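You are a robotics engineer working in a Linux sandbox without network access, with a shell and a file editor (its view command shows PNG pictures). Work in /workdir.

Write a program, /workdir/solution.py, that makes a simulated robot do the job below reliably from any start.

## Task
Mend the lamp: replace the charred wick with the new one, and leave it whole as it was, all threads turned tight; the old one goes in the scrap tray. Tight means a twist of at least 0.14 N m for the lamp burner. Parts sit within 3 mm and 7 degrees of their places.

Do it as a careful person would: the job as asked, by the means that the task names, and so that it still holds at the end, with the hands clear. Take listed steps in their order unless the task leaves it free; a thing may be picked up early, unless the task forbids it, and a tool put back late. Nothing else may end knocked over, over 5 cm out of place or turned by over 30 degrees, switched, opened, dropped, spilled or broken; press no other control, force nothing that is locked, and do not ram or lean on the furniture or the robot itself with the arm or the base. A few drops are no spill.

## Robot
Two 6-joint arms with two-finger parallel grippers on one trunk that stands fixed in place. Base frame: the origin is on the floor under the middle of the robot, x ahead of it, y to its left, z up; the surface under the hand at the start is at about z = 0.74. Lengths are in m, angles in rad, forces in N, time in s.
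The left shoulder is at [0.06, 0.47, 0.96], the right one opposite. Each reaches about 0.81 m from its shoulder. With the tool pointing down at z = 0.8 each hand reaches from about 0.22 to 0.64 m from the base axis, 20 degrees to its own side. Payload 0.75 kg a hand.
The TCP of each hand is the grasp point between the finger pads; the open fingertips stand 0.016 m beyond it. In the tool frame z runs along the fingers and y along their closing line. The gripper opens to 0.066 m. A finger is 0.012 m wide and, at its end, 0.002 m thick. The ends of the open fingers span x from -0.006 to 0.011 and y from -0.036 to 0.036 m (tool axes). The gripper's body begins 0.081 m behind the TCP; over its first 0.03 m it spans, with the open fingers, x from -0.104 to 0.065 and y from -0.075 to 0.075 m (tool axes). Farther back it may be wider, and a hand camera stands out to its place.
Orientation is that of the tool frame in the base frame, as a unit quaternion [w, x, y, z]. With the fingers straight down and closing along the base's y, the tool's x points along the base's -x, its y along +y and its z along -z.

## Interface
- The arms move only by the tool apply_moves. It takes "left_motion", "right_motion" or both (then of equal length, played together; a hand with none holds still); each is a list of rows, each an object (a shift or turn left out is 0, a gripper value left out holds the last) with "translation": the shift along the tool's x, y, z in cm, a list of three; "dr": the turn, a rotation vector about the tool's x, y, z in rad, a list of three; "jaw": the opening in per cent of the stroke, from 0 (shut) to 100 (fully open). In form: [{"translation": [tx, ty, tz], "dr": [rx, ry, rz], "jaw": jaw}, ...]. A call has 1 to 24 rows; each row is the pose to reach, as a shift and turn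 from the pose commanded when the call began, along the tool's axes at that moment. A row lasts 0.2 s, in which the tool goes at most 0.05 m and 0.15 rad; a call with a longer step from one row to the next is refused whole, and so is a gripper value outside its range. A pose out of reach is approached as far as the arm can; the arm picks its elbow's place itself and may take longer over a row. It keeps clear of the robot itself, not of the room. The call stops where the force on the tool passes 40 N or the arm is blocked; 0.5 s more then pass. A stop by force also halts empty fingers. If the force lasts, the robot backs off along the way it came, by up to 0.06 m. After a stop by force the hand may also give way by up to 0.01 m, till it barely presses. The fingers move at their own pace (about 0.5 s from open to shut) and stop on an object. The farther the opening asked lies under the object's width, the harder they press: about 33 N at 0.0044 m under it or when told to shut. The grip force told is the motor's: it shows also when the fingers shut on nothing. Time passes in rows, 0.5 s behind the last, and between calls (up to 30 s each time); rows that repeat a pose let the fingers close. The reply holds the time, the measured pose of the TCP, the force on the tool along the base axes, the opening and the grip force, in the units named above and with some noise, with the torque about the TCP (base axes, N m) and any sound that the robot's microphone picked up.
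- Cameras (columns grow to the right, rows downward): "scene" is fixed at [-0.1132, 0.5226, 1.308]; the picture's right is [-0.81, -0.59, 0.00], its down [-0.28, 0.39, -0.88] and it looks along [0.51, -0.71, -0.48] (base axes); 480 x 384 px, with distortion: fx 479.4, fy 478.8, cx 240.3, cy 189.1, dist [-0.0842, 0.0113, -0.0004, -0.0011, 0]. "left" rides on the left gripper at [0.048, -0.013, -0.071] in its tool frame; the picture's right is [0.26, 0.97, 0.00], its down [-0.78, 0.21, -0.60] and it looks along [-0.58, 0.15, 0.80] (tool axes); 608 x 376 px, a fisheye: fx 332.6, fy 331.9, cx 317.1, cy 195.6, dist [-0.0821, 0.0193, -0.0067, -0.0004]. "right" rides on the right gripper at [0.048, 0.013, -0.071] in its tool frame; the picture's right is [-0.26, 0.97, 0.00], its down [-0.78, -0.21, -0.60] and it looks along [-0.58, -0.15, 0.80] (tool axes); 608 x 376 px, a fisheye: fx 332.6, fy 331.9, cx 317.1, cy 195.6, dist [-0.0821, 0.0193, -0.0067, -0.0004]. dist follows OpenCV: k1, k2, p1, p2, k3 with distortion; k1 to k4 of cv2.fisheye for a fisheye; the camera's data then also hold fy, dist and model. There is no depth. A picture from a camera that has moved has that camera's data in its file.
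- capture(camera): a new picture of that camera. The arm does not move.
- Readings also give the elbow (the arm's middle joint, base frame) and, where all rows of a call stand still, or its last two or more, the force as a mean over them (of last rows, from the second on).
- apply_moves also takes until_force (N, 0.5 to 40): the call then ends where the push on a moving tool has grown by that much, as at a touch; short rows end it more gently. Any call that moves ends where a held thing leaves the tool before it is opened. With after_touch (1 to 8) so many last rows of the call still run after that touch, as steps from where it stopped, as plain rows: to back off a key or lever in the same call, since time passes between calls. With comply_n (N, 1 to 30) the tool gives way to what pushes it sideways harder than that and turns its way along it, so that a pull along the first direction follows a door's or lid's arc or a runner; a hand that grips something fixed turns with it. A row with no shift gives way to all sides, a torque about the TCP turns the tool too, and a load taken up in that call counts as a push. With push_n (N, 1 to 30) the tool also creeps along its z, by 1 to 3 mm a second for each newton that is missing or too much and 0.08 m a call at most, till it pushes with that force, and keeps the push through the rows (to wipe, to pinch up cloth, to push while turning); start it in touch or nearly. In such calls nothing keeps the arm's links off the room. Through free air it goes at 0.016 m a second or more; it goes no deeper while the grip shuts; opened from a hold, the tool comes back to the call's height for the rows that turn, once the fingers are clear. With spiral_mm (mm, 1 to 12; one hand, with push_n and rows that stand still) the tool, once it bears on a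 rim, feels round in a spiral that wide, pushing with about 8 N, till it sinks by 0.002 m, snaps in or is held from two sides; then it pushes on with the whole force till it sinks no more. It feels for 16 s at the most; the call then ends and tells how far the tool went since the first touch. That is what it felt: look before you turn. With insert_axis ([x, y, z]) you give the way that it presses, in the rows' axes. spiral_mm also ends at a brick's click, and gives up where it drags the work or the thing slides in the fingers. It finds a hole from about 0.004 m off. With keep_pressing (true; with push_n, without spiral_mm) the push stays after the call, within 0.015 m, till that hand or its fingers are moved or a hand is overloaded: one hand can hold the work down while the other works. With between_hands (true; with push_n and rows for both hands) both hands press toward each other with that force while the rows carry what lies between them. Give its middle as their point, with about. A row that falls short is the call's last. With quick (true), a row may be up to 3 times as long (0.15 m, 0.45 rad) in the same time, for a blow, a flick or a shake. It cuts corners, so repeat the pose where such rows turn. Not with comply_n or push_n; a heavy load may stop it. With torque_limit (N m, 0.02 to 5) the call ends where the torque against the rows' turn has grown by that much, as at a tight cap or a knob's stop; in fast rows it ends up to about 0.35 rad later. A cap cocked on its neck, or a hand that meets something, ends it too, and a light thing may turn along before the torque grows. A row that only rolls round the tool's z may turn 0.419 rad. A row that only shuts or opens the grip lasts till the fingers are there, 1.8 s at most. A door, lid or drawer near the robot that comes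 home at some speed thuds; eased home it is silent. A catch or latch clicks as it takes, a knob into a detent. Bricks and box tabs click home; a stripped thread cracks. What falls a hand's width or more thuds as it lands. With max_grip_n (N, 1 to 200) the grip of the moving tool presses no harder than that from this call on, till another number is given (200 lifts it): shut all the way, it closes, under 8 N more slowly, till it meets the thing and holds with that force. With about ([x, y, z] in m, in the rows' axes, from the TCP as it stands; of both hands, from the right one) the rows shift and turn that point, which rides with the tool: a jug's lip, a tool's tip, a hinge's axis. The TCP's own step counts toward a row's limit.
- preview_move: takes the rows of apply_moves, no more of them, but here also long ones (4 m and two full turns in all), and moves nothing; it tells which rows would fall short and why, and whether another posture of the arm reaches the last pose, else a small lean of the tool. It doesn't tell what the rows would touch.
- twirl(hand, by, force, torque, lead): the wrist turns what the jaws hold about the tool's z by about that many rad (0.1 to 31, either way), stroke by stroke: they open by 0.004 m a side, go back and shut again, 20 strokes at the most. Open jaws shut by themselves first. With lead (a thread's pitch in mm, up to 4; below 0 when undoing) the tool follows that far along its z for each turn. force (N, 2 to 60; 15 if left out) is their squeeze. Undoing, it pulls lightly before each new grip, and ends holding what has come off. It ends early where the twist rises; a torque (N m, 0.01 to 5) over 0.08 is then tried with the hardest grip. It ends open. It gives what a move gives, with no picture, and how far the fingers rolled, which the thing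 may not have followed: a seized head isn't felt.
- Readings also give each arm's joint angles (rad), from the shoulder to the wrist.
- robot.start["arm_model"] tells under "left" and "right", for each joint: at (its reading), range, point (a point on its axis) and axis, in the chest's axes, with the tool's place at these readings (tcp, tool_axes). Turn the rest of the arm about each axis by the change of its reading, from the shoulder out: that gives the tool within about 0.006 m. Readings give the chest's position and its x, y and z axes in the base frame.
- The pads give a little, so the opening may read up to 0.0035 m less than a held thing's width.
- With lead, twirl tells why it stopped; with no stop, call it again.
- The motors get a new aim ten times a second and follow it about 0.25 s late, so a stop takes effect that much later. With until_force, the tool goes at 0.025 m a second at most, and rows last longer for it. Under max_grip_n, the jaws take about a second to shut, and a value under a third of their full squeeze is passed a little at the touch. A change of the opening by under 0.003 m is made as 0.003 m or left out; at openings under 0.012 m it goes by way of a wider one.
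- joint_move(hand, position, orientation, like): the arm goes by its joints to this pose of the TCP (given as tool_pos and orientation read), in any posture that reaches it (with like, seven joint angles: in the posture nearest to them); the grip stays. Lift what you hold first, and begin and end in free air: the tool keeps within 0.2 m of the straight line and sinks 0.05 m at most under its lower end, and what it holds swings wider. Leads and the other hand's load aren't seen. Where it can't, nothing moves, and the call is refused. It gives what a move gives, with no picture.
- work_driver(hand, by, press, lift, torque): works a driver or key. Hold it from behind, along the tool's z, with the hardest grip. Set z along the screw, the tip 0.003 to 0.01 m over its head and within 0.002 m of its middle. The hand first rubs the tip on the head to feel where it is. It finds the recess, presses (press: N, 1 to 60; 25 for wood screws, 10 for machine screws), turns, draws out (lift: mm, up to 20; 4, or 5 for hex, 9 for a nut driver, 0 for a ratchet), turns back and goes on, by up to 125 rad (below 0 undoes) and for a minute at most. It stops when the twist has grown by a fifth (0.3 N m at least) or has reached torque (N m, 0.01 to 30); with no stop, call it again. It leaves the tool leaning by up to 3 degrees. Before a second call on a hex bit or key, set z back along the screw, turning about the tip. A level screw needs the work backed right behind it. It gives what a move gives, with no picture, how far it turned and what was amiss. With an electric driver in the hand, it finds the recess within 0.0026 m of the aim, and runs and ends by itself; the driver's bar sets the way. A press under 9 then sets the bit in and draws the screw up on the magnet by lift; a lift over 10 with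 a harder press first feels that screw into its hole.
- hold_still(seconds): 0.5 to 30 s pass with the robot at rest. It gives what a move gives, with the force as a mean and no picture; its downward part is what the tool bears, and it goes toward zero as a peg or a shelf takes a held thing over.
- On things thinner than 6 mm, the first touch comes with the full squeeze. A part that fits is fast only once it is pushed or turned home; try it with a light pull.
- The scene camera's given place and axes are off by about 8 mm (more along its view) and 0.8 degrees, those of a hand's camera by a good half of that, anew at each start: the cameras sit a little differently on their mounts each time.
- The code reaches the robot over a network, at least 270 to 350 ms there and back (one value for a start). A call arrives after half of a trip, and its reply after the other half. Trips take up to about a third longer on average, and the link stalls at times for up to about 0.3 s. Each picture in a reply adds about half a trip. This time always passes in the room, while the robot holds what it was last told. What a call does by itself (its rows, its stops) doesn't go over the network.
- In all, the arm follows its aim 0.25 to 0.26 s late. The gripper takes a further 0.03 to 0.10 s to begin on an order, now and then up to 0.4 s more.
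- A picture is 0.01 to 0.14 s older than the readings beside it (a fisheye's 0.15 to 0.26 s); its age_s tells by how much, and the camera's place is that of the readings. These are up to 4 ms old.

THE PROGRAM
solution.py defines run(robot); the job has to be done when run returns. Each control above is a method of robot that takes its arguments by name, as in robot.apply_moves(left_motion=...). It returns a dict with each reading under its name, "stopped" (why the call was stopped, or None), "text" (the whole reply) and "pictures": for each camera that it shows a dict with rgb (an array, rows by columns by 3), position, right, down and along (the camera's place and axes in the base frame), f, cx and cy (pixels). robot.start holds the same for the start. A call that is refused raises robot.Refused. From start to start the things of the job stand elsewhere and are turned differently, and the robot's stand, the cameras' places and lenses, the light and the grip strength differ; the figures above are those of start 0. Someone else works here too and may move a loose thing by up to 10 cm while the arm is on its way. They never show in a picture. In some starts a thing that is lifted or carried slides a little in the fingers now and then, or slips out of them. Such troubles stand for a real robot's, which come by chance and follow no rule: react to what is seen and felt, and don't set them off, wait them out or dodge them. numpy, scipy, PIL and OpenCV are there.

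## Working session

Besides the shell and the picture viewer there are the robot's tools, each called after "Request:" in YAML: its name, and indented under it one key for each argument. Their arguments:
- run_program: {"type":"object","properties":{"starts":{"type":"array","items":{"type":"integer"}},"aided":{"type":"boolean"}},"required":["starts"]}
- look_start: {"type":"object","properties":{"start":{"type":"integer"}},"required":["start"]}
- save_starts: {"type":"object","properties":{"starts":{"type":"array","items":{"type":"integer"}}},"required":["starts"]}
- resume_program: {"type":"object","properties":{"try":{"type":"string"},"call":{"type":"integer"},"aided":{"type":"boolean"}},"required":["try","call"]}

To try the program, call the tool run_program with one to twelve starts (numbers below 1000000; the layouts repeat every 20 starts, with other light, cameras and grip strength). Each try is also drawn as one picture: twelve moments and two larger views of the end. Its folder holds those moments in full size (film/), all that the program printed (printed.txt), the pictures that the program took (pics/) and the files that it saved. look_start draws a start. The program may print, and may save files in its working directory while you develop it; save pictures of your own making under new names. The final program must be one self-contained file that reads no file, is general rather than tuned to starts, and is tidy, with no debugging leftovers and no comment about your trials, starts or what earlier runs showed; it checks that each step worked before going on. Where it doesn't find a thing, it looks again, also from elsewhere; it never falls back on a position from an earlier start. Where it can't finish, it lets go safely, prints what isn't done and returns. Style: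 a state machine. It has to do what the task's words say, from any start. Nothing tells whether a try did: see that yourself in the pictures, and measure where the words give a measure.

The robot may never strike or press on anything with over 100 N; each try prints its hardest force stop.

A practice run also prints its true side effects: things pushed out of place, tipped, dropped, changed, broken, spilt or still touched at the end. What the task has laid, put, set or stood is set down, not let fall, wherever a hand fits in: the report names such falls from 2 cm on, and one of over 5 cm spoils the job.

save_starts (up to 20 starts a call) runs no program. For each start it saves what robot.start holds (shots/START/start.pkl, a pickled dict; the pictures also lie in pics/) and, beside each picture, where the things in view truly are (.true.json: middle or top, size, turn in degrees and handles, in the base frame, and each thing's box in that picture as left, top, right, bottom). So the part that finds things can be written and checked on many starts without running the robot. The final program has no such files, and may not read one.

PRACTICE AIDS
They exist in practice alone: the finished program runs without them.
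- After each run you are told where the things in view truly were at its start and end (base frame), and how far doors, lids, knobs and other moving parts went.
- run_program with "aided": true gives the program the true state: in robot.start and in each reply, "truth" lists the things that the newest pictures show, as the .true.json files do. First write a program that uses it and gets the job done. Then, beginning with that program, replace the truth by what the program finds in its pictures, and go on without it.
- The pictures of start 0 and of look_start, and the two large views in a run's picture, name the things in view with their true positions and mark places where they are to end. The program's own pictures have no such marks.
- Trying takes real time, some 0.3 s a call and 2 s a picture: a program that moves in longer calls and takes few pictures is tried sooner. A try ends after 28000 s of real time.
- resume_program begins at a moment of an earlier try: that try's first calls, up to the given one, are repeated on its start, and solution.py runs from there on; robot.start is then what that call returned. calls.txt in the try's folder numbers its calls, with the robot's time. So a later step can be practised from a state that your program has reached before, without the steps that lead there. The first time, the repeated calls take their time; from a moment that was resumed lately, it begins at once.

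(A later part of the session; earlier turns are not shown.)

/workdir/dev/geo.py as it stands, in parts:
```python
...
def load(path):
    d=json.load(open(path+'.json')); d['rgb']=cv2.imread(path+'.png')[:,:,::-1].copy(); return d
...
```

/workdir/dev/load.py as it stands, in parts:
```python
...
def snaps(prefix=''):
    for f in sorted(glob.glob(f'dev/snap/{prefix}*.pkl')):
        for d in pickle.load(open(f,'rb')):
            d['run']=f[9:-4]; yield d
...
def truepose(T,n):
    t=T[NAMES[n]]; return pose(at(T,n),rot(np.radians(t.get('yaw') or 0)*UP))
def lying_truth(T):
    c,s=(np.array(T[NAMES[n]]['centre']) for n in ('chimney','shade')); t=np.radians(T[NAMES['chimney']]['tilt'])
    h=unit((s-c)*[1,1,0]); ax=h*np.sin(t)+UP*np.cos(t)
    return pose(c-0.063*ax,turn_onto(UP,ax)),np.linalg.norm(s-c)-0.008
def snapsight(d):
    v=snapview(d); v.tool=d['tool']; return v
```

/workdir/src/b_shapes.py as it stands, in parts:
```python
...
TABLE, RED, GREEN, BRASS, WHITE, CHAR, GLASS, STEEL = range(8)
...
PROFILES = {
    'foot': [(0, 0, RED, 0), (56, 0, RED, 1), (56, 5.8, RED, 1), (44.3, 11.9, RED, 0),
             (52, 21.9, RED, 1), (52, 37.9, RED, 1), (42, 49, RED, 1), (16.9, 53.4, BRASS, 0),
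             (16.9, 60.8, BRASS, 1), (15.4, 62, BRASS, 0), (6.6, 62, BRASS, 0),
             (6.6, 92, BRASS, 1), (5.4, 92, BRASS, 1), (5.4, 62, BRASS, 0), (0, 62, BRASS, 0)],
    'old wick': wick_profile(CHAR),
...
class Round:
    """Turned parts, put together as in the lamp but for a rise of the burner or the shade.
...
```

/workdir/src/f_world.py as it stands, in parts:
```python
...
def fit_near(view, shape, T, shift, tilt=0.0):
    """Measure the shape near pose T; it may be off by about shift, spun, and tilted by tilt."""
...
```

```bash
cd /workdir && python3 dev/rp2.py 025_start61 46 >/dev/null; python3 - <<'E'
exec(open('/workdir/dev/load.py').read())
old=PROFILES['chimney']
def prof(a,b,c): return [(19, 0, GLASS, 0), (22, 0, GLASS, 1), (22, 18.5, GLASS, 0), (28.8, 35, GLASS, 0),(28.8, 47, GLASS, 0), (17.2, 72, GLASS, 0), (22, 72, GLASS, a), (22, 75.3, GLASS, b),(17.1, 75.3, GLASS, c), (17.1, 126, GLASS, 1), (14.5, 126, GLASS, 1),(14.5, 0, GLASS, 0)]
S=list(snaps('026'))
U=[d for d in snaps('01') if 'lamp chimney' in d['truth'] and d['truth']['lamp chimney']['tilt']==0 and d['truth']['lamp chimney']['centre'][2]<0.81]
print(len(U))
for name,p in (('old',old),('000',prof(0,0,0)),('100',prof(1,0,0)),('110',prof(1,1,0))):
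    PROFILES['chimney']=p; r=[]
    for d in S:
        v=snapsight(d); T,rise=lying_truth(d['truth']); r.append(fit_near(v,Round(['chimney'],rise,['shade']),T,0.004,0.03).support)
    u=[fit_near(snapsight(d),Round(['chimney','shade']),truepose(d['truth'],'chimney'),0.004).support for d in U[::4]]
    print(name,np.array(r),np.mean([x for x in u if x>0.15]).round(3))
E
```

```text
597
old [0.32 0.37 0.34 0.28 0.25 0.29 0.24 0.3 ] 0.455
000 [0.5  0.53 0.51 0.43 0.48 0.29 0.5  0.3 ] 0.455
100 [0.43 0.47 0.47 0.38 0.39 0.29 0.46 0.3 ] 0.455
110 [0.41 0.46 0.44 0.33 0.35 0.29 0.4  0.3 ] 0.455
```

```bash
cd /workdir && wc -l src/*.py && cat src/a_head.py src/b_shapes.py src/c_view.py
```

```text
   98 src/a_head.py
  159 src/b_shapes.py
  230 src/c_view.py
   87 src/d_spot.py
  313 src/e_arm.py
  306 src/f_world.py
  681 src/g_job.py
 1874 total
"""Mend the paraffin lamp: old wick out and into the scrap tray, new wick in, all put back.

The program is a state machine (class Mender). It sees with the two hand cameras: a thing is
first spotted by its colours and then measured by fitting its outline to the picture's edges.
Each camera is calibrated on its own fingers, and the joints' zero errors are worked out from
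the things seen standing on the table. Lengths are in m unless marked mm; a pose is a 4 x 4
matrix, and a part's z is its axis, with the origin in its underside.
"""
from collections import namedtuple
from contextlib import suppress
from itertools import product

import cv2
import numpy as np
from scipy.ndimage import gaussian_filter1d, maximum_filter1d
from scipy.spatial import ConvexHull
from scipy.spatial.transform import Rotation

TABLE_Z = 0.74
UP = np.array([0.0, 0.0, 1.0])
TURN = 2 * np.pi


class Trouble(Exception):
    """A step did not work as planned."""


# ---------------------------------------------------------------- geometry

def unit(v):
    return v / (np.linalg.norm(v, axis=-1, keepdims=True) + 1e-12)


def distance(points, place):
    """Distance as seen from above."""
    return np.linalg.norm(points[..., :2] - place[:2], axis=-1)


def rot(vector):
    return cv2.Rodrigues(np.asarray(vector, float))[0]


def rotvec(matrix):
    return Rotation.from_matrix(matrix).as_rotvec()


def pose(place=(0, 0, 0), axes=np.eye(3)):
    T = np.eye(4)
    T[:3, :3], T[:3, 3] = axes, place
    return T


def true_axes(columns):
    u, _, v = np.linalg.svd(np.array(columns, float).T)
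    return u @ v


def inv(T):
    return pose(-T[:3, 3] @ T[:3, :3], T[:3, :3].T)


def mapped(T, points):
    return points @ T[:3, :3].T + T[:3, 3]


def raised(T, height):
    return pose(height * UP) @ T


def spun(T, turn):
    """T turned about the vertical through its own origin."""
    return pose(T[:3, 3], rot(turn * UP) @ T[:3, :3])


def nudged(T, change):
    """T shifted by change[:3] and turned about its own origin by change[3:]."""
    return pose(T[:3, 3] + change[:3], rot(change[3:]) @ T[:3, :3])


def change_between(A, B):
    return np.r_[B[:3, 3] - A[:3, 3], rotvec(B[:3, :3] @ A[:3, :3].T)]


def turn_onto(a, b):
    """The smallest turn that takes direction a to direction b."""
    normal = np.cross(a, b)
    return rot(unit(normal) * np.arctan2(np.linalg.norm(normal), a @ b))


def lean(T):
    return np.arccos(np.clip(T[2, 2], -1, 1))


def doubt(point, shift, tilt):
    """Covariance of a pose at point that may be shifted, and tilted about the frame's origin."""
    spread = np.diag(np.r_[np.broadcast_to(shift, 3), np.broadcast_to(tilt, 3)])
    spread[:3, 3:] = np.cross(spread[3:, 3:], point).T
    return spread @ spread.T


# ---------------------------------------------------------------- the things' shapes

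TABLE, RED, GREEN, BRASS, WHITE, CHAR, GLASS, STEEL = range(8)
COLOURS = np.array([(115, 135, 165), (170, 50, 45), (60, 130, 70), (150, 105, 30),
                    (220, 215, 205), (45, 40, 40), (180, 180, 175), (180, 180, 180)])


def wick_profile(cloth):
    return [(7.4, 0, BRASS, 0), (14, 0, BRASS, 1), (14, 3.1, BRASS, 1), (10.5, 3.1, cloth, 1),
            (10.5, 31, cloth, 1), (9.6, 32, cloth, 0), (7.4, 32, cloth, 1), (7.4, 0, cloth, 0)]


# Corners of each part's section: radius and height in mm, the material from there on, and
# whether the corner shows as an edge.
PROFILES = {
    'foot': [(0, 0, RED, 0), (56, 0, RED, 1), (56, 5.8, RED, 1), (44.3, 11.9, RED, 0),
             (52, 21.9, RED, 1), (52, 37.9, RED, 1), (42, 49, RED, 1), (16.9, 53.4, BRASS, 0),
             (16.9, 60.8, BRASS, 1), (15.4, 62, BRASS, 0), (6.6, 62, BRASS, 0),
             (6.6, 92, BRASS, 1), (5.4, 92, BRASS, 1), (5.4, 62, BRASS, 0), (0, 62, BRASS, 0)],
    'old wick': wick_profile(CHAR),
    'new wick': wick_profile(WHITE),
    'burner': [(17.5, 0, BRASS, 0), (21, 0, BRASS, 1), (21, 11.9, BRASS, 0), (26, 11.9, BRASS, 1),
               (26, 29.1, BRASS, 1), (25, 29.1, BRASS, 0), (22.8, 27, BRASS, 1),
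               (22.8, 15, BRASS, 0), (13, 15, BRASS, 0), (13, 33, BRASS, 1), (11.1, 33, BRASS, 1),
               (11.1, 11.8, BRASS, 1), (17.5, 11, BRASS, 0), (17.5, 0, BRASS, 0)],
    'chimney': [(19, 0, GLASS, 0), (22, 0, GLASS, 1), (22, 20, GLASS, 0), (29, 42, GLASS, 0),
                (29, 46, GLASS, 1), (17.3, 74, GLASS, 0), (22, 74, GLASS, 0), (22, 75.3, GLASS, 1),
                (17.1, 75.3, GLASS, 1), (17.1, 126, GLASS, 1), (14.5, 126, GLASS, 1),
                (14.5, 0, GLASS, 0)],
    'shade': [(57, 0, GREEN, 0), (59, 0, GREEN, 1), (59, 2.65, GREEN, 1), (20.9, 30.2, GREEN, 1),
              (20.9, 42, GREEN, 1), (17.9, 42, GREEN, 1), (17.9, 28.3, GREEN, 1),
              (57, 0, GREEN, 0)],
}
# Height of each part's underside over the table in the whole lamp.
SEATS = {'foot': 0.0, 'old wick': 0.062, 'new wick': 0.062, 'burner': 0.054, 'chimney': 0.069,
         'shade': 0.119}
THREAD, LEAD = 0.004, 0.002 / TURN  # the burner's thread: its length, and its rise per rad


def middle_of(shape, T):
    return mapped(T, shape.height / 2 * UP)


class Round:
    """Turned parts, put together as in the lamp but for a rise of the burner or the shade.

    The parts in among hide them and form their background, but add nothing to the outline.
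    """
    sure = 0.2                      # support of a fit from which on the shape counts as seen
    upright = [pose()]

    def __init__(self, parts, rise=0.0, among=()):
        seats = {part: seat + rise * (part in ('burner', 'shade')) for part, seat in SEATS.items()}
        self.seats, rows = {part: seat - seats[parts[0]] for part, seat in seats.items()}, []
        for part in [*parts, *among]:
            corners = np.array(PROFILES[part])[:, :2] / 1000 + (0, self.seats[part])
            for a, b, (_, _, material, sharp) in zip(corners, corners[1:], PROFILES[part]):
                rows.append((a, b, material, sharp, part in parts))
        self.start, self.end, self.material, self.sharp, self.own = map(np.array, zip(*rows))
        self.along = unit(self.end - self.start)
        self.normal = self.along[:, ::-1] * [1, -1]
        self.level = (self.normal * self.start).sum(1)
        self.low = np.minimum(self.start, self.end) - 1e-6
        self.high = np.maximum(self.start, self.end) + 1e-6
        self.radius, self.height = self.high.max(0)
        self.section = np.vstack([self.start, (self.start + self.end) / 2])

    def toppled(self):
        """Poses other than upright in which the shape can rest on the origin."""
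        found, middle = [], self.height / 2
        corners = np.vstack([self.start, self.start * [-1, 1]]) - (0, middle)
        hull = ConvexHull(corners)
        for (nr, nz, depth), ends in zip(hull.equations, corners[hull.simplices]):
            along = ends @ (-nz, nr)
            if nr > -1e-6 and nz > -0.99 and along.min() < 0.004 > -along.max():
                T = pose(-depth * UP, rot([0, np.arctan2(nr, -nz), 0]))
                turns = np.arange(12 if nr > 0.01 else 1) * TURN / 12
                found += [spun(T, turn) @ pose(-middle * UP) for turn in turns]
        return found

    def span(self, T):
        """The heights of the shape's lowest and highest point at pose T."""
        r, z = self.section.T * [[np.sin(lean(T))], [np.cos(lean(T))]]
        return T[2, 3] + (z - r).min(), T[2, 3] + (z + r).max()

    def cast(self, eye, rays):
        """How far each ray goes till it meets the shape, and the material there."""
        nr, nz = self.normal.T
        k, dz = self.level - nz * eye[2], rays[:, 2:] * nz
        a = nr ** 2 * (rays[:, :2] ** 2).sum(1)[:, None] - dz ** 2
        b = nr ** 2 * (rays[:, :2] @ eye[:2])[:, None] + k * dz
        c = nr ** 2 * (eye[:2] @ eye[:2]) - k ** 2
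        square = np.where(np.abs(nr) < 1e-6, 0, b * b - a * c)
        root, a = np.sqrt(np.maximum(square, 0)), np.where(np.abs(a) < 1e-12, 1e-12, a)
        reach = np.full(a.shape, np.inf)
        for t in ((-b - root) / a, (-b + root) / a):
            z = eye[2] + t * rays[:, 2:]
            r = np.hypot(eye[0] + t * rays[:, :1], eye[1] + t * rays[:, 1:2])
            hit = ((square >= 0) & (t > 0) & (z >= self.low[:, 1]) & (z <= self.high[:, 1])
                   & (r >= self.low[:, 0]) & (r <= self.high[:, 0]))
            reach = np.minimum(reach, np.where(hit, t, np.inf))
        nearest = reach.min(1)
        return nearest, np.where(np.isfinite(nearest), self.material[reach.argmin(1)], TABLE)

    def outline(self, eye, step):
        """Points and tangents of the rims and silhouette lines that can be seen from eye."""
        marks = []
        for i in np.flatnonzero(self.sharp * self.own):
            count = max(16, int(TURN * self.start[i, 0] / step))
            marks += [(i, 0, TURN * k / count, 1) for k in range(count)]
        off_axis, bearing = np.hypot(eye[0], eye[1]), np.arctan2(eye[1], eye[0])
        for i, (nr, nz) in enumerate(self.normal):
            k = self.level[i] - nz * eye[2]
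            if self.own[i] and nr > 0.05 and abs(k) < nr * off_axis:
                half = np.arccos(k / (nr * off_axis))
                length = np.linalg.norm(self.end[i] - self.start[i])
                count = int(length * off_axis / np.linalg.norm(eye) / step)
                marks += [(i, (j + 0.5) / count, bearing + side * half, 0)
                          for j in range(count) for side in (-1, 1)]
        i, share, angle, rim = np.array(marks).T
        i, rim = i.astype(int), rim[:, None] > 0
        section = self.start[i] + share[:, None] * (self.end - self.start)[i]
        out = np.stack([np.cos(angle), np.sin(angle), 0 * angle], 1)
        points = section[:, :1] * out + section[:, 1:] * UP
        slope = self.along[i, :1] * out + self.along[i, 1:] * UP
        sight = points + np.where(rim, 0, 1e-4) * out - eye
        seen = self.cast(eye, unit(sight))[0] > np.linalg.norm(sight, axis=1) - 4e-4
        return points[seen], np.where(rim, np.cross(UP, out), slope)[seen]

    def bands(self):
        """For each stretch of the section, points on the two circles that bound it."""
        angle = np.linspace(0, TURN, 36, endpoint=False)
        ring = np.stack([np.cos(angle), np.sin(angle), 0 * angle], 1)
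        return [np.vstack([r * ring + z * UP for r, z in ends])
                for ends in zip(self.start, self.end)]


class Tray:
    """The scrap tray. Its walls mirror the table, so it shows only as its opening."""
    half, corner = np.array([0.045, 0.035]), 0.008
    radius, height, floor, sure = 0.055, 0.022, 0.004, 0.35
    section = np.array([(radius, height)])
    upright = [spun(pose(), turn) for turn in np.arange(8) * np.pi / 8]

    def cast(self, eye, rays):
        reach = (self.height - eye[2]) / rays[:, 2]
        hit = (reach > 0) & (np.abs(eye[:2] + reach[:, None] * rays[:, :2]) < self.half).all(1)
        return np.where(hit, reach, np.inf), np.where(hit, STEEL, TABLE)

    def outline(self, eye, step):
        points, tangents = [], []
        for (along, out), (length, width) in zip((np.eye(3)[:2], np.eye(3)[1::-1]),
                                                 (self.half, self.half[::-1])):
            for x in np.arange(self.corner - length, length - self.corner, step):
                points += [x * along + side * width * out + self.height * UP for side in (-1, 1)]
                tangents += [along, along]
        return np.array(points), np.array(tangents)


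# ---------------------------------------------------------------- pictures

# A finger in mm in the tool frame, y counted from its pad: three edges to calibrate on (each
# with its number of points and the side on which the finger lies), and two hulls that hold it.
FINGER_EDGES = [((7.77, -0.07, 16), (-2.02, -0.07, 16), np.linspace(0.2, 0.8, 8), 1),
                ((-2.02, -0.07, 16), (-22.2, 5.56, -40), np.linspace(0.04, 1, 36), 1),
                ((7.77, 2.11, 16), (15.04, 17.67, -20), np.linspace(0.04, 1, 30), -1)]
FINGER_HULLS = [
    [(7.8, 0, 16), (-2, 0, 16), (7.8, 2.2, 16), (-2, 2.2, 16), (-22.2, 5.6, -40), (15, 17.7, -20),
     (19, 26, -40), (19, 3, -40), (-22, 26, -40)],
    [(x, y, z) for x, z in ((14, -25), (26, -38), (30, -50), (-28, -55), (-22, -40))
     for y in (3, 30)]]


def on_finger(points_mm, width, side):
    return (np.array(points_mm) / 1000 + [0, width / 2, 0]) * [1, side, 1]


def sample(image, pixels):
    """The image's values at pixels, an array of shape (rows, columns, 2)."""
    return cv2.remap(image, pixels.astype(np.float32), None, cv2.INTER_LINEAR,
                     borderMode=cv2.BORDER_REPLICATE)


def best_peak(offsets, strength, weight):
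    """For each row of strength, where its local peak of most weight lies, and its index."""
    peaks = np.zeros(strength.shape, bool)
    peaks[:, 1:-1] = (strength[:, 1:-1] >= strength[:, :-2]) & (strength[:, 1:-1] > strength[:, 2:])
    rows = np.arange(len(strength))
    i = np.clip(np.argmax(np.where(peaks, weight, -1), 1), 1, len(offsets) - 2)
    a, b, c = (strength[rows, i + k] for k in (-1, 0, 1))
    fraction = np.clip(0.5 * (a - c) / np.minimum(a - 2 * b + c, -1e-6), -1, 1)
    return offsets[i] + 0.5 * fraction, (rows, i), peaks[rows, i]


class View:
    """A hand camera's picture. Points and rays are in the tool frame."""

    def __init__(self, picture, mount, width):
        self.image = np.asarray(picture['rgb'], np.float32)
        self.mount, self.width = mount, width
        self.focal = np.array([picture['f'], picture['fy']])
        self.centre = np.array([picture['cx'], picture['cy']])
        self.lens = np.r_[np.array(picture['dist'])[::-1], 1]
        self.usable = np.zeros(self.image.shape[:2], np.uint8)
        cv2.circle(self.usable, tuple(int(c) for c in self.centre), int(0.94 * picture['f']), 1, -1)
        self.usable[:3], self.usable[-3:], self.usable[:, :3], self.usable[:, -3:] = 0, 0, 0, 0
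        for side in (-1, 1):
            for hull in FINGER_HULLS:
                corners = on_finger(hull, width, side)
                share = np.linspace(0, 1, 8)[:, None, None, None]
                self.hide((share * corners + (1 - share) * corners[:, None]).reshape(-1, 3))

    def hide(self, points):
        """Leave out the part of the picture that the points span."""
        hull = cv2.convexHull(np.round(self.project(points)).astype(np.int32))
        cv2.fillConvexPoly(self.usable, hull, 0)
        cv2.polylines(self.usable, [hull], True, 0, 7)

    def hide_shape(self, shape, T):
        for band in shape.bands():
            self.hide(mapped(T, band))

    def index(self, pixels):
        """Rows and columns of the pixels, kept within the picture."""
        ij = np.clip(np.round(pixels).astype(int), 0, np.array(self.usable.shape[::-1]) - 1)
        return ij[..., 1], ij[..., 0]

    def free_ray(self):
        """The line of sight through the widest free part of the picture's upper, nearer half."""
        room = cv2.distanceTransform(self.usable, cv2.DIST_L2, 5)
        return self.rays(np.array(cv2.minMaxLoc(room[:160])[3]))

    def bent(self, angle):
        return angle * np.polyval(self.lens, angle * angle)

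    def project(self, points):
        p = mapped(inv(self.mount), points)
        r = np.hypot(p[..., 0], p[..., 1]) + 1e-12
        scale = self.bent(np.minimum(np.arctan2(r, p[..., 2]), 1.4)) / r
        return p[..., :2] * scale[..., None] * self.focal + self.centre

    def rays(self, pixels):
        m = (pixels - self.centre) / self.focal
        r = np.linalg.norm(m, axis=-1, keepdims=True) + 1e-12
        angles = np.linspace(0, 1.3, 300)
        angle = np.interp(r, self.bent(angles), angles)
        return np.concatenate([m * np.sin(angle) / r, np.cos(angle)], -1) @ self.mount[:3, :3].T

    def project_edges(self, points, tangents):
        """Pixels and normals in the picture of points on edges."""
        pixels = self.project(points)
        return pixels, unit(self.project(points + 1e-4 * tangents) - pixels)[:, ::-1] * [1, -1]

    def edge_motion(self, points, normals, pivot):
        """How edge points move across their edges as they are nudged about pivot."""
        pixels = self.project(points)
        push = np.stack([((self.project(points + 1e-6 * e) - pixels) * normals).sum(1) / 1e-6
                         for e in np.eye(3)], 1)
        return np.hstack([push, np.cross(points - pivot, push)])

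    def across(self, pixels, normals, reach):
        """Offsets along the normals, and the colours a pixel before and behind each."""
        offsets = np.arange(-reach - 1, reach + 1.01, 0.5)
        line = pixels[:, None] + offsets[:, None] * normals[:, None]
        aside = 1.2 * normals[:, None, ::-1] * [-1, 1]
        colours = sum(sample(self.image, line + k * aside) for k in (-1, 0, 1)) / 3
        return offsets[2:-2], colours[:, :-4], colours[:, 4:]


class Sight(View):
    """A view with the posture of the arm that took it."""

    def __init__(self, arm, reply):
        super().__init__(reply['pictures'][arm.name], arm.mount, arm.width)
        self.arm, self.q = arm, arm.q

    @property
    def tool(self):
        return self.arm.forward(self.q + self.arm.error)[0]


def calibrate_mount(picture, mount, width):
    """The camera's true pose on the hand, from where it sees the edges of the fingers."""
    points, tangents = [], []
    for side in (-1, 1):
        for a, b, shares, sense in FINGER_EDGES:
            a, b = on_finger([a, b], width, side)
            points += list(a + shares[:, None] * (b - a))
            tangents += [-side * sense * unit(b - a)] * len(shares)
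    points, tangents = np.array(points), np.array(tangents)
    view = View(picture, mount, width)
    dark = ((view.image.max(-1) < 110) & (np.ptp(view.image, axis=-1) < 25)).astype(np.float32)
    normals = view.project_edges(points, tangents)[1]
    rng, shift = np.random.default_rng(0), np.zeros(3)
    for spread, blur in ((0.005, 3), (0.0015, 1.5), (0.0005, 1)):
        soft, step = cv2.GaussianBlur(dark, (0, 0), blur), 1.5 * blur * normals
        shifts = shift + spread * rng.normal(size=(3000, 3))
        pixels = view.project(points - shifts[:, None])
        shift = shifts[(sample(soft, pixels - step) - sample(soft, pixels + step)).sum(1).argmax()]
    change, prior = np.r_[shift, 0, 0, 0], np.diag(np.repeat([0.004, 0.005], 3) ** -2)
    for reach, spread in ((8, 4), (5, 3), (4, 2), (3, 2), (3, 2)):
        view.mount = nudged(mount, change)
        pixels, normals = view.project_edges(points, tangents)
        offsets, inner, outer = view.across(pixels, normals, reach)
        strength = (np.linalg.norm(outer - inner, axis=-1) * (inner.max(-1) < 130)
                    * (outer.sum(-1) > inner.sum(-1) - 10))
        miss, at, found = best_peak(offsets, strength, np.minimum(strength, 60)
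                                    * np.exp(-0.5 * (offsets / spread) ** 2))
        weight = 4 * found * (strength[at] > 20) / (1 + (4 * miss / spread) ** 2)
        motion = -view.edge_motion(points, normals, view.mount[:3, 3])
        change += np.linalg.solve(motion.T * weight @ motion + prior,
                                  motion.T @ (weight * miss) - prior @ change)
    return nudged(mount, change)


# ---------------------------------------------------------------- measuring by edges

Fit = namedtuple('Fit', 'pose information support')


def log_colour(colours):
    logs = np.log(colours + 15.0)
    return logs - 0.75 * logs.mean(-1, keepdims=True)


def expected_edges(view, shape, T):
    """Pixels, normals, colour steps and motion of the edges that shape shows at pose T."""
    eye = mapped(inv(T), view.mount[:3, 3])
    step = 3 * np.linalg.norm(eye - shape.height / 2 * UP) / view.focal[0]
    points, tangents = shape.outline(eye, step)
    points = mapped(T, points)
    pixels, normals = view.project_edges(points, tangents @ T[:3, :3].T)
    seen = view.usable[view.index(pixels)] > 0
    points, pixels, normals = points[seen], pixels[seen], normals[seen]
    before, behind = (shape.cast(eye, view.rays(pixels + k * normals) @ T[:3, :3])[1]
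                      for k in (-1.2, 1.2))
    steps = log_colour(COLOURS[behind]) - log_colour(COLOURS[before])
    return pixels, normals, steps, view.edge_motion(points, normals, T[:3, 3])


def edge_evidence(view, pixels, normals, steps, reach):
    """Along each normal: offsets, contrast, and how well it suits the expected edge (0 to 1)."""
    offsets, a, b = view.across(pixels, normals, reach)
    contrast = np.linalg.norm(b - a, axis=-1)
    relative = contrast / ((a + b).mean(-1) / 2 + 40)
    likeness = (unit(log_colour(b) - log_colour(a)) * unit(steps)[:, None]).sum(-1)
    likeness = np.where(steps.any(1)[:, None], np.clip(2 * likeness, 0, 1), 0.6)
    return offsets, contrast, likeness * relative ** 2 / (relative ** 2 + 0.04)


def measure(view, shape, guess, covariance):
    """Fit the shape's outline to the picture, starting at guess. Its support is 0 to 1."""
    rng, prior = np.random.default_rng(0), np.linalg.inv(covariance)
    change, unseen = np.zeros(6), Fit(guess, None, 0.0)
    for scale in (1.0, 0.1):
        edges = expected_edges(view, shape, nudged(guess, change))
        if len(edges[0]) < 30:
            return unseen
        some = rng.permutation(len(edges[0]))[:400]
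        pixels, normals, steps, motion = (e[some] for e in edges)
        search, best = scale * covariance, np.zeros(6)
        spread = np.sqrt((motion @ search * motion).sum(1).mean())
        offsets, _, evidence = edge_evidence(view, pixels, normals, steps,
                                             int(np.clip(3.5 * spread, 6, 50)))
        for count in [1500] + [600] * 6:
            spread = np.sqrt((motion @ search * motion).sum(1).mean())
            soft = gaussian_filter1d(evidence, max(1.0, 0.5 * spread), axis=1)
            soft[:, [0, -1]] = 0
            tries = best + rng.normal(size=(count, 6)) @ np.linalg.cholesky(search).T
            at = np.clip(np.round(2 * (tries @ motion.T - offsets[0])), 0, len(offsets) - 1)
            score = (soft[np.arange(len(pixels)), at.astype(int)].mean(1)
                     - 0.002 * ((change + tries) @ prior * (change + tries)).sum(1))
            elite = tries[np.argsort(-score)[:25]]
            best, search = elite[:8].mean(0), 1.5 * np.cov(elite.T) + 0.1 * search
        change += best
    for spread in (2.0, 1.5, 1.0, 1.0):
        pixels, normals, steps, motion = expected_edges(view, shape, nudged(guess, change))
        if len(pixels) < 30:
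            return unseen
        offsets, contrast, evidence = edge_evidence(view, pixels, normals, steps, 4)
        miss, at, found = best_peak(offsets, contrast,
                                    evidence * np.exp(-0.5 * (offsets / spread) ** 2))
        weight = found * evidence[at] / (1 + (2 * miss / spread) ** 2)
        information = motion.T * weight @ motion / 4
        change += np.linalg.solve(information + prior,
                                  motion.T @ (weight * miss) / 4 - prior @ change)
    return Fit(nudged(guess, change), information, weight.mean())
```

```bash
cd /workdir && cat src/d_spot.py src/e_arm.py
```

```text
# ---------------------------------------------------------------- spotting by colours

def grid(xs, ys):
    """Points at table height, as an array of shape (len(xs), len(ys), 3)."""
    return np.stack(np.meshgrid(xs, ys, [TABLE_Z], indexing='ij'), -1)[:, :, 0]


TILE = 0.05
TILES = grid(np.arange(0.175, 0.7, TILE), np.arange(-0.425, 0.5, TILE)).reshape(-1, 3)


def ramp(x, zero, one):
    return np.clip((x - zero) / (one - zero), 0, 1)


def likenesses(view):
    """For each material, how much each pixel looks like it. The blue table sets the balance."""
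    r, g, b = np.moveaxis(view.image + 6, -1, 0)
    logs = np.log([r / g, b / g, (r + g + b) / 3])
    table = (logs[1] - logs[0] > 0.2) & (logs[2] > 4.25) & (view.usable > 0)
    balance = np.median(logs[:, table], 1) if table.sum() > 500 else np.array([-0.18, 0.14, 5.0])
    red, blue, light = logs - balance[:, None, None]
    table = ramp(red - blue, 0.24, 0.14) * ramp(np.abs(red + blue), 0.25, 0.15)
    grey = ramp(np.hypot(red - 0.22, blue + 0.2), 0.32, 0.18) * (1 - table)
    painted = [ramp(red, 0.4, 0.65) * ramp(blue, -0.65, -0.4),
               ramp(red, 0.1, -0.1) * ramp(blue, -0.2, -0.35)]
    brass = ramp(red, 0.1, 0.25) * ramp(blue, -0.27, -0.45)
    maps = np.array([table * ramp(light, -1.2, -0.8), *painted,
                     np.maximum(brass, 0.6 * (1 - table - sum(painted))),       # it may glare
                     grey * ramp(light, -0.9, -0.3),
                     ramp(red, 0.05, 0.2) * ramp(red, 0.8, 0.6) * ramp(light, -0.4, -0.8),
                     grey * ramp(light, -0.5, -0.1),
                     grey])
    return np.where(view.usable > 0, maps, 0.25)


def pattern(shape, eye):
    """Points that the shape shows to eye and a fringe of table round it, with their materials
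    and the groups that they form: one for each material, and four for the fringe."""
    middle = shape.height / 2 * UP
    sight = middle - eye
    across = unit(np.cross(sight, [0.01, 0, 1]))
    half = 1.4 * np.hypot(shape.radius, shape.height / 2)
    u, v = np.mgrid[-half:half:25j, -half:half:25j].reshape(2, -1, 1)
    rays = unit(sight + u * across + v * unit(np.cross(sight, across)))
    reach, materials = shape.cast(eye, rays)
    hit = np.isfinite(reach)
    near = cv2.dilate(hit.reshape(25, 25).astype(np.uint8), np.ones((5, 5), np.uint8)).ravel() > 0
    points = eye + rays * np.where(hit, reach, np.linalg.norm(sight))[:, None]
    groups = np.where(hit, materials, -(u > 0)[:, 0].astype(int) - 2 * (v > 0)[:, 0])[near]
    return points[near], materials[near], groups[:, None] == np.unique(groups)


def spot(view, maps, stances):
    """The best few scores and poses at which a thing suits the maps of the picture's colours.

    Each stance (a shape, and its pose on the origin) is tried on each tile that is not bare.
    """
    back, eye, found = inv(view.tool), mapped(view.tool, view.mount[:3, 3]), []
    whole = stances[0][0]
    count = 12 if whole.radius < 0.03 else 7
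    offsets = TILE * ((np.arange(count) + 0.5) / count - 0.5)
    shifts = grid(offsets, offsets).reshape(-1, 3) * [1, 1, 0]
    for centre in TILES[np.linalg.norm(TILES - eye, axis=1) < 0.6]:
        j, i = view.index(view.project(mapped(back, centre + shifts + whole.height / 2 * UP)))
        if not view.usable[j, i][maps[TABLE, j, i] < 0.6].any():
            continue
        for shape, stance in stances:
            T = pose(centre) @ stance
            points, materials, groups = pattern(shape, mapped(inv(T), eye))
            j, i = view.index(view.project(mapped(back, mapped(T, points) + shifts[:, None])))
            shares = maps[materials, j, i] @ groups / groups.sum(0)
            scores = np.exp(np.average(np.log(shares + 0.02), 1, np.sqrt(groups.sum(0))))
            found.append((scores.max(), pose(shifts[scores.argmax()]) @ T))
    return spread_out(found, whole)[:3]


def spread_out(entries, shape):
    """Entries of score and pose, best first, without those at the place of a better one."""
    kept = []
    for entry in sorted(entries, key=lambda entry: -entry[0]):
        if all(distance(middle_of(shape, entry[1]), middle_of(shape, other[1])) > 0.02
               for other in kept):
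            kept.append(entry)
    return kept


# ---------------------------------------------------------------- the arms

JOINTS = [0, 1, 3, 4, 5, 6]         # the third entry of the readings is not a joint
ROLL = np.array([0, 0, 0, 0, 0, 1.0])
SWING = np.array([0.02, -0.015, -0.015, 0.025, 0, 0])   # run-up of joints that a descent leaves still
STROKE, FINGERTIP = 0.066, 0.016
WRIST_TO_TCP, EASY_REACH = 0.2, 0.585
MAX_TILT = 0.75                     # at which the hand's body still clears the table
BODY = [(x, y, z) for x in np.linspace(-0.104, 0.065, 8) for y in np.linspace(-0.075, 0.075, 7)
        for z in (-0.081, -0.111)]


class Halted(Trouble):
    """A move ended early."""


class Arm:
    """One arm. q holds its joint readings, and q + error are the true angles.

    Friction keeps each joint behind its command, so the command leads the goal by a bias and,
    in the direction of motion, a dead band; both are learnt from the moves in free air.
    """

    def __init__(self, robot, name):
        start, model = robot.start, robot.start['arm_model'][name]
        chest = pose(start['chest position'], true_axes(start['chest axes']))
        self.robot, self.name = robot, name
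        self.zero, self.limits = np.array(model['at'])[JOINTS], np.array(model['range'])[JOINTS]
        self.pivots = mapped(chest, np.array(model['point'])[JOINTS])
        self.axes = unit(np.array(model['axis'])[JOINTS]) @ chest[:3, :3].T
        self.zero_tool = chest @ pose(model['tcp'], true_axes(model['tool_axes']))
        self.shoulder = self.pivots[1]
        self.error, self.bias = np.zeros(6), np.zeros(6)
        self.band = np.array([0.0035, 0.011, 0.009, 0.003, 0.003, 0.005])
        self.note(start)
        self.goal, self.command = self.q, self.q
        picture = start['pictures'][name]
        axes = true_axes([picture[key] for key in ('right', 'down', 'along')])
        mount = inv(self.tool) @ pose(picture['position'], axes)
        self.mount = calibrate_mount(picture, mount, self.width)
        self.side = np.sign(self.shoulder[1])
        self.load, self.hold = None, None       # the thing held, and its pose in the tool frame

    # kinematics

    def forward(self, q):
        """The tool's pose and Jacobian at joint angles q."""
        T, axes, pivots = np.eye(4), [], []
        for axis, pivot, angle in zip(self.axes, self.pivots, q - self.zero):
            axes.append(T[:3, :3] @ axis)
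            pivots.append(mapped(T, pivot))
            turn = rot(axis * angle)
            T = T @ pose(pivot - turn @ pivot, turn)
        T = T @ self.zero_tool
        return T, np.hstack([np.cross(axes, T[:3, 3] - np.array(pivots)), axes]).T

    def solve(self, target, seed=None):
        """The readings at which the tool is truly at target."""
        q = (self.goal if seed is None else seed) + self.error
        for _ in range(60):
            T, jacobian = self.forward(q)
            miss = change_between(T, target)
            if np.abs(miss).max() < 1e-6:
                return q - self.error
            step = np.linalg.lstsq(jacobian, miss, rcond=None)[0]
            q = np.clip(q + step * min(1, 0.2 / np.abs(step).max()), *self.limits.T)
        raise Trouble(f'the {self.name} hand cannot reach {np.round(target[:3, 3], 2)}')

    def reaches(self, target):
        """Whether the joints can go from pointing down to target, the wrist staying bent."""
        q = self.goal
        with suppress(Trouble):
            down = self.eased(self.pointing(target[:3, 3]))
            for T in [down] + self.way(down, target, 0.03)[::-4][::-1]:
                q = self.solve(T, q)
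            return q[4] > 0.2 and np.abs(q - self.limits.T).min() > 0.06
        return False

    @property
    def tool(self):
        return self.forward(self.q + self.error)[0]

    @property
    def aim(self):
        return self.forward(self.goal + self.error)[0]

    @property
    def yaw(self):
        return self.side * self.goal[5]

    def outward(self, place):
        return unit((place - self.shoulder) * [1, 1, 0])

    def stretch(self, T):
        """How far the wrist would be beyond easy reach with the tool at T."""
        return np.linalg.norm(mapped(T, -WRIST_TO_TCP * UP) - self.shoulder) - EASY_REACH

    def pointing(self, place, pitch=0.0, yaw=0.0):
        """The tool at place, fingers down but for a pitch away from the shoulder."""
        out = rot(yaw * UP) @ self.outward(place)
        y, z = np.cross(UP, out), np.sin(pitch) * out - np.cos(pitch) * UP
        return pose(place, np.array([np.cross(y, z), y, z]).T)

    def eased(self, target):
        """The target, pitched away from the shoulder as far as easy reach calls for."""
        axis = np.cross(self.outward(target[:3, 3]), UP)
        for pitch in np.arange(0, 1.0, 0.02):
            T = nudged(target, np.r_[0, 0, 0, pitch * axis])
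            if self.stretch(T) < 0:
                break
        return T

    def pitch_for(self, *places):
        return max(np.pi - lean(self.eased(self.pointing(place))) for place in places)

    def bearing(self, place, yaw=0.0):
        """The tool's pose that has the load stand on place, as upright as the hand can hold it."""
        axes = self.pointing(place, 0, yaw)[:3, :3]
        turn = rotvec(turn_onto(axes @ self.hold[:3, 2], UP))
        T = pose(axes=rot(unit(turn) * min(np.linalg.norm(turn), MAX_TILT)) @ axes)
        return pose(place - np.r_[(T @ self.hold)[:2, 3], self.underside(T)]) @ T

    def underside(self, T):
        """The height of the load's lowest point with the tool at T."""
        return self.load.shape.span(T @ self.hold)[0]

    def bulk(self, width):
        """Points all over the hand and its load, in the tool frame."""
        points = [BODY] + [on_finger(h, width, side) for h in FINGER_HULLS for side in (-1, 1)]
        if self.load:
            points += [mapped(self.hold, band[::3]) for band in self.load.shape.bands()]
        return np.vstack(points)

    @property
    def sag(self):
        """How far the tool is held up over its aim."""
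        return self.tool[2, 3] - self.aim[2, 3]

    # readings

    def note(self, reply):
        place, quaternion, angles, force, torque, self.width = (
            reply[f'{self.name}_{key}'] for key in
            ('tool_pos', 'orientation', 'joint angles', 'force', 'torque', 'gripper_width'))
        q = np.array(angles)[JOINTS]
        T, jacobian = self.forward(q)
        axes = Rotation.from_quat(np.roll(quaternion, -1)).as_matrix()
        miss = change_between(T, pose(place, axes))
        weighted = jacobian.T / np.repeat([0.00012, 0.001], 3) ** 2
        self.q = q + np.linalg.solve(weighted @ jacobian + np.eye(6) / 0.0005 ** 2, weighted @ miss)
        self.twist = T[:3, 2] @ torque
        self.lift = force[2]  #DBG

    # motion

    def send(self, commands, **options):
        """Run through the joint commands, one a row. Returns why it was stopped, if it was."""
        for first in range(0, len(commands), 24):
            batch, back = commands[first:first + 24], inv(self.forward(self.command)[0])
            steps = [back @ self.forward(q)[0] for q in batch]
            rows = [{'translation': list(100 * T[:3, 3]), 'dr': list(rotvec(T[:3, :3]))}
                    for T in steps]
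            stopped = self.play(rows, **options)
            if stopped:
                return stopped
            self.command = batch[-1]
        return None

    def play(self, rows, **options):
        reply = self.robot.apply_moves(**{self.name + '_motion': rows}, **options)
        self.note(reply)
        if reply['stopped']:
            trace('  stopped:', reply['stopped'])  #DBG
            self.goal, self.command = self.q, self.q
        elif 'out of reach' in reply['text']:
            trace('  out of reach', reply['text'][-200:])  #DBG
            self.goal, self.command = self.q, self.q + self.command - self.goal
            return 'out of reach'
        return reply['stopped']

    def follow(self, goals, free=True):
        """Pass through joint goals; free tells that nothing is touched on the way."""
        lead, way, commands = self.command - self.goal, np.zeros(6), []
        for before, goal in zip([self.goal] + goals, goals):
            way = np.where(np.abs(goal - before) > 0.0015, np.sign(goal - before), way)
            commands.append(goal + np.where(way, self.bias + way * self.band, lead))
        stopped = self.send(commands)
        if stopped:
            raise Halted(stopped)
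        self.goal = goals[-1]
        if free:
            short = np.clip(self.goal - self.q, -0.015, 0.015) * np.abs(way)
            self.bias += 0.45 * short
            self.band += 0.12 * short * way

    def way(self, A, B, step):
        """Poses in a straight line from A to B, on which the wrist never rolls through its stop."""
        a, b = (rotvec(self.pointing(T[:3, 3])[:3, :3].T @ T[:3, :3]) for T in (A, B))
        line = (B - A)[:3, 3]
        length = np.linalg.norm(line)
        count = int(max(length / step, (np.linalg.norm(b - a) + length / 0.27) / 0.11)) + 1
        return [self.pointing(A[:3, 3] + share * line) @ pose(axes=rot(a + share * (b - a)))
                for share in np.arange(1, count + 1) / count]

    def move(self, *targets, step=0.03, free=True):
        goals = [self.goal]
        for A, B in zip((self.aim,) + targets, targets):
            for T in self.way(A, B, step):
                goals.append(self.solve(T, goals[-1]))
        self.follow(goals[1:], free)

    def shift(self, height, step=0.009, free=False):
        self.move(raised(self.aim, height), step=step, free=free)

    def unload(self):
        """Stop pressing down, without drawing the hand up."""
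        lead = self.command - self.goal
        goal = self.solve(raised(self.aim, max(0, self.sag) + 0.002))
        if not self.send([goal + lead]):
            self.goal = goal

    def relax(self):
        """Take the lead out of the command, so that the hand stays put when it is jolted."""
        self.goal = self.q
        self.send([self.goal + self.bias])

    def run_up(self, target):
        """The pose from which settle comes down on target."""
        q = self.solve(raised(target, 0.024))
        still = np.abs(q - self.solve(target, q)) < 0.01
        return self.forward(q + still * SWING + self.error)[0]

    def settle(self, target, tolerance, point=(0, 0, 0)):
        """Come down on target, always by the same way, till point (tool frame) is in its place."""
        point = np.array(point, float)
        for attempt in range(10):
            self.move(self.run_up(target))
            self.move(raised(target, 0.008), target, step=0.009)
            miss = mapped(self.tool, point) - mapped(target, point)
            trace('  settle', miss * 1e3)  #DBG
            if np.linalg.norm(miss * [1, 1, 0.3]) < tolerance * (1 + 0.1 * attempt):
                return

    def roll(self, turn, pace=0.4, **options):
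        """Roll the tool, anticlockwise from above. Returns why it was stopped, if it was."""
        count = int(abs(turn) / pace) + 1
        rows = [{'dr': [0, 0, -turn * min(i / count, 1)]} for i in range(1, count + 3)]
        stopped = self.play(rows, **options)
        if not stopped:
            change = self.side * turn * ROLL
            self.goal, self.command = self.goal + change, self.command + change
        return stopped

    def jaws(self, width, force=200):
        self.play([{'jaw': 100 * width / STROKE}], max_grip_n=force)


class Calibration:
    """Works out the joints' zero errors, and where things stand, from all that has been seen."""
    PRIOR = np.diag(np.array([0.026, 0.017, 0.02, 0.06, 0.03, 0.035] * 2) ** -2)

    def __init__(self, arms):
        self.arms, self.sightings, self.places = arms, [], []

    def add(self, view, fit, thing):
        """Take in a sighting of a thing that stands upright, and bring its pose up to date."""
        covariance = np.linalg.inv(fit.information + np.diag(np.repeat([0.02, 0.3], 3) ** -2))
        while True:
            fresh = thing.mark is None
            if fresh:
                thing.mark = len(self.places)
                self.places.append((view.tool @ fit.pose)[:3, 3])
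                self.places[-1][2] = thing.pose[2, 3]
            self.sightings.append((view.arm, view.q, fit.pose, covariance, thing.mark))
            if self.adjust(view.tool) < 16 or fresh:
                break
            self.sightings.pop()
            thing.mark = None
        thing.pose = pose(self.places[thing.mark], thing.pose[:3, :3])

    def adjust(self, here):
        """Least squares that favour the sightings from near here; gives the last one's misfit."""
        for _ in range(3):
            size = 12 + 2 * len(self.places)
            normal, right = 1e-3 * np.eye(size), np.zeros(size)
            normal[:12, :12] = self.PRIOR
            right[:12] = -self.PRIOR @ np.concatenate([arm.error for arm in self.arms])
            for arm, q, seen, covariance, mark in self.sightings:
                T, jacobian = arm.forward(q + arm.error)
                place, axis = (T @ seen)[:3, 3], (T @ seen)[:3, 2]
                miss = np.r_[self.places[mark] - place, np.cross(axis, UP)[:2]]
                slope, first = np.zeros((5, size)), 6 * self.arms.index(arm)
                swing = np.cross(jacobian[3:].T, place - T[:3, 3]).T
                slope[:3, first:first + 6] = jacobian[:3] + swing
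                slope[3:, first:first + 6] = jacobian[3:5]
                slope[:2, 12 + 2 * mark:14 + 2 * mark] = -np.eye(2)
                turn = np.kron(np.eye(2), T[:3, :3])[:5]
                away = np.linalg.norm(T[:3, 3] - here[:3, 3]) + 0.05 * np.linalg.norm(T - here)
                slack = 1 + 20 * min(away, 0.15)
                weight = np.linalg.inv(turn @ covariance @ turn.T
                                       + np.diag(slack * np.repeat([0.0004, 0.003], [3, 2])) ** 2)
                misfit = miss @ weight @ miss
                weight /= np.sqrt(1 + misfit / 8)
                normal += slope.T @ weight @ slope
                right += slope.T @ weight @ miss
            step = np.linalg.solve(normal, right)
            for arm, change in zip(self.arms, step[:12].reshape(2, 6)):
                arm.error = arm.error + change
            for place, change in zip(self.places, step[12:].reshape(-1, 2)):
                place[:2] += change
        return misfit
```

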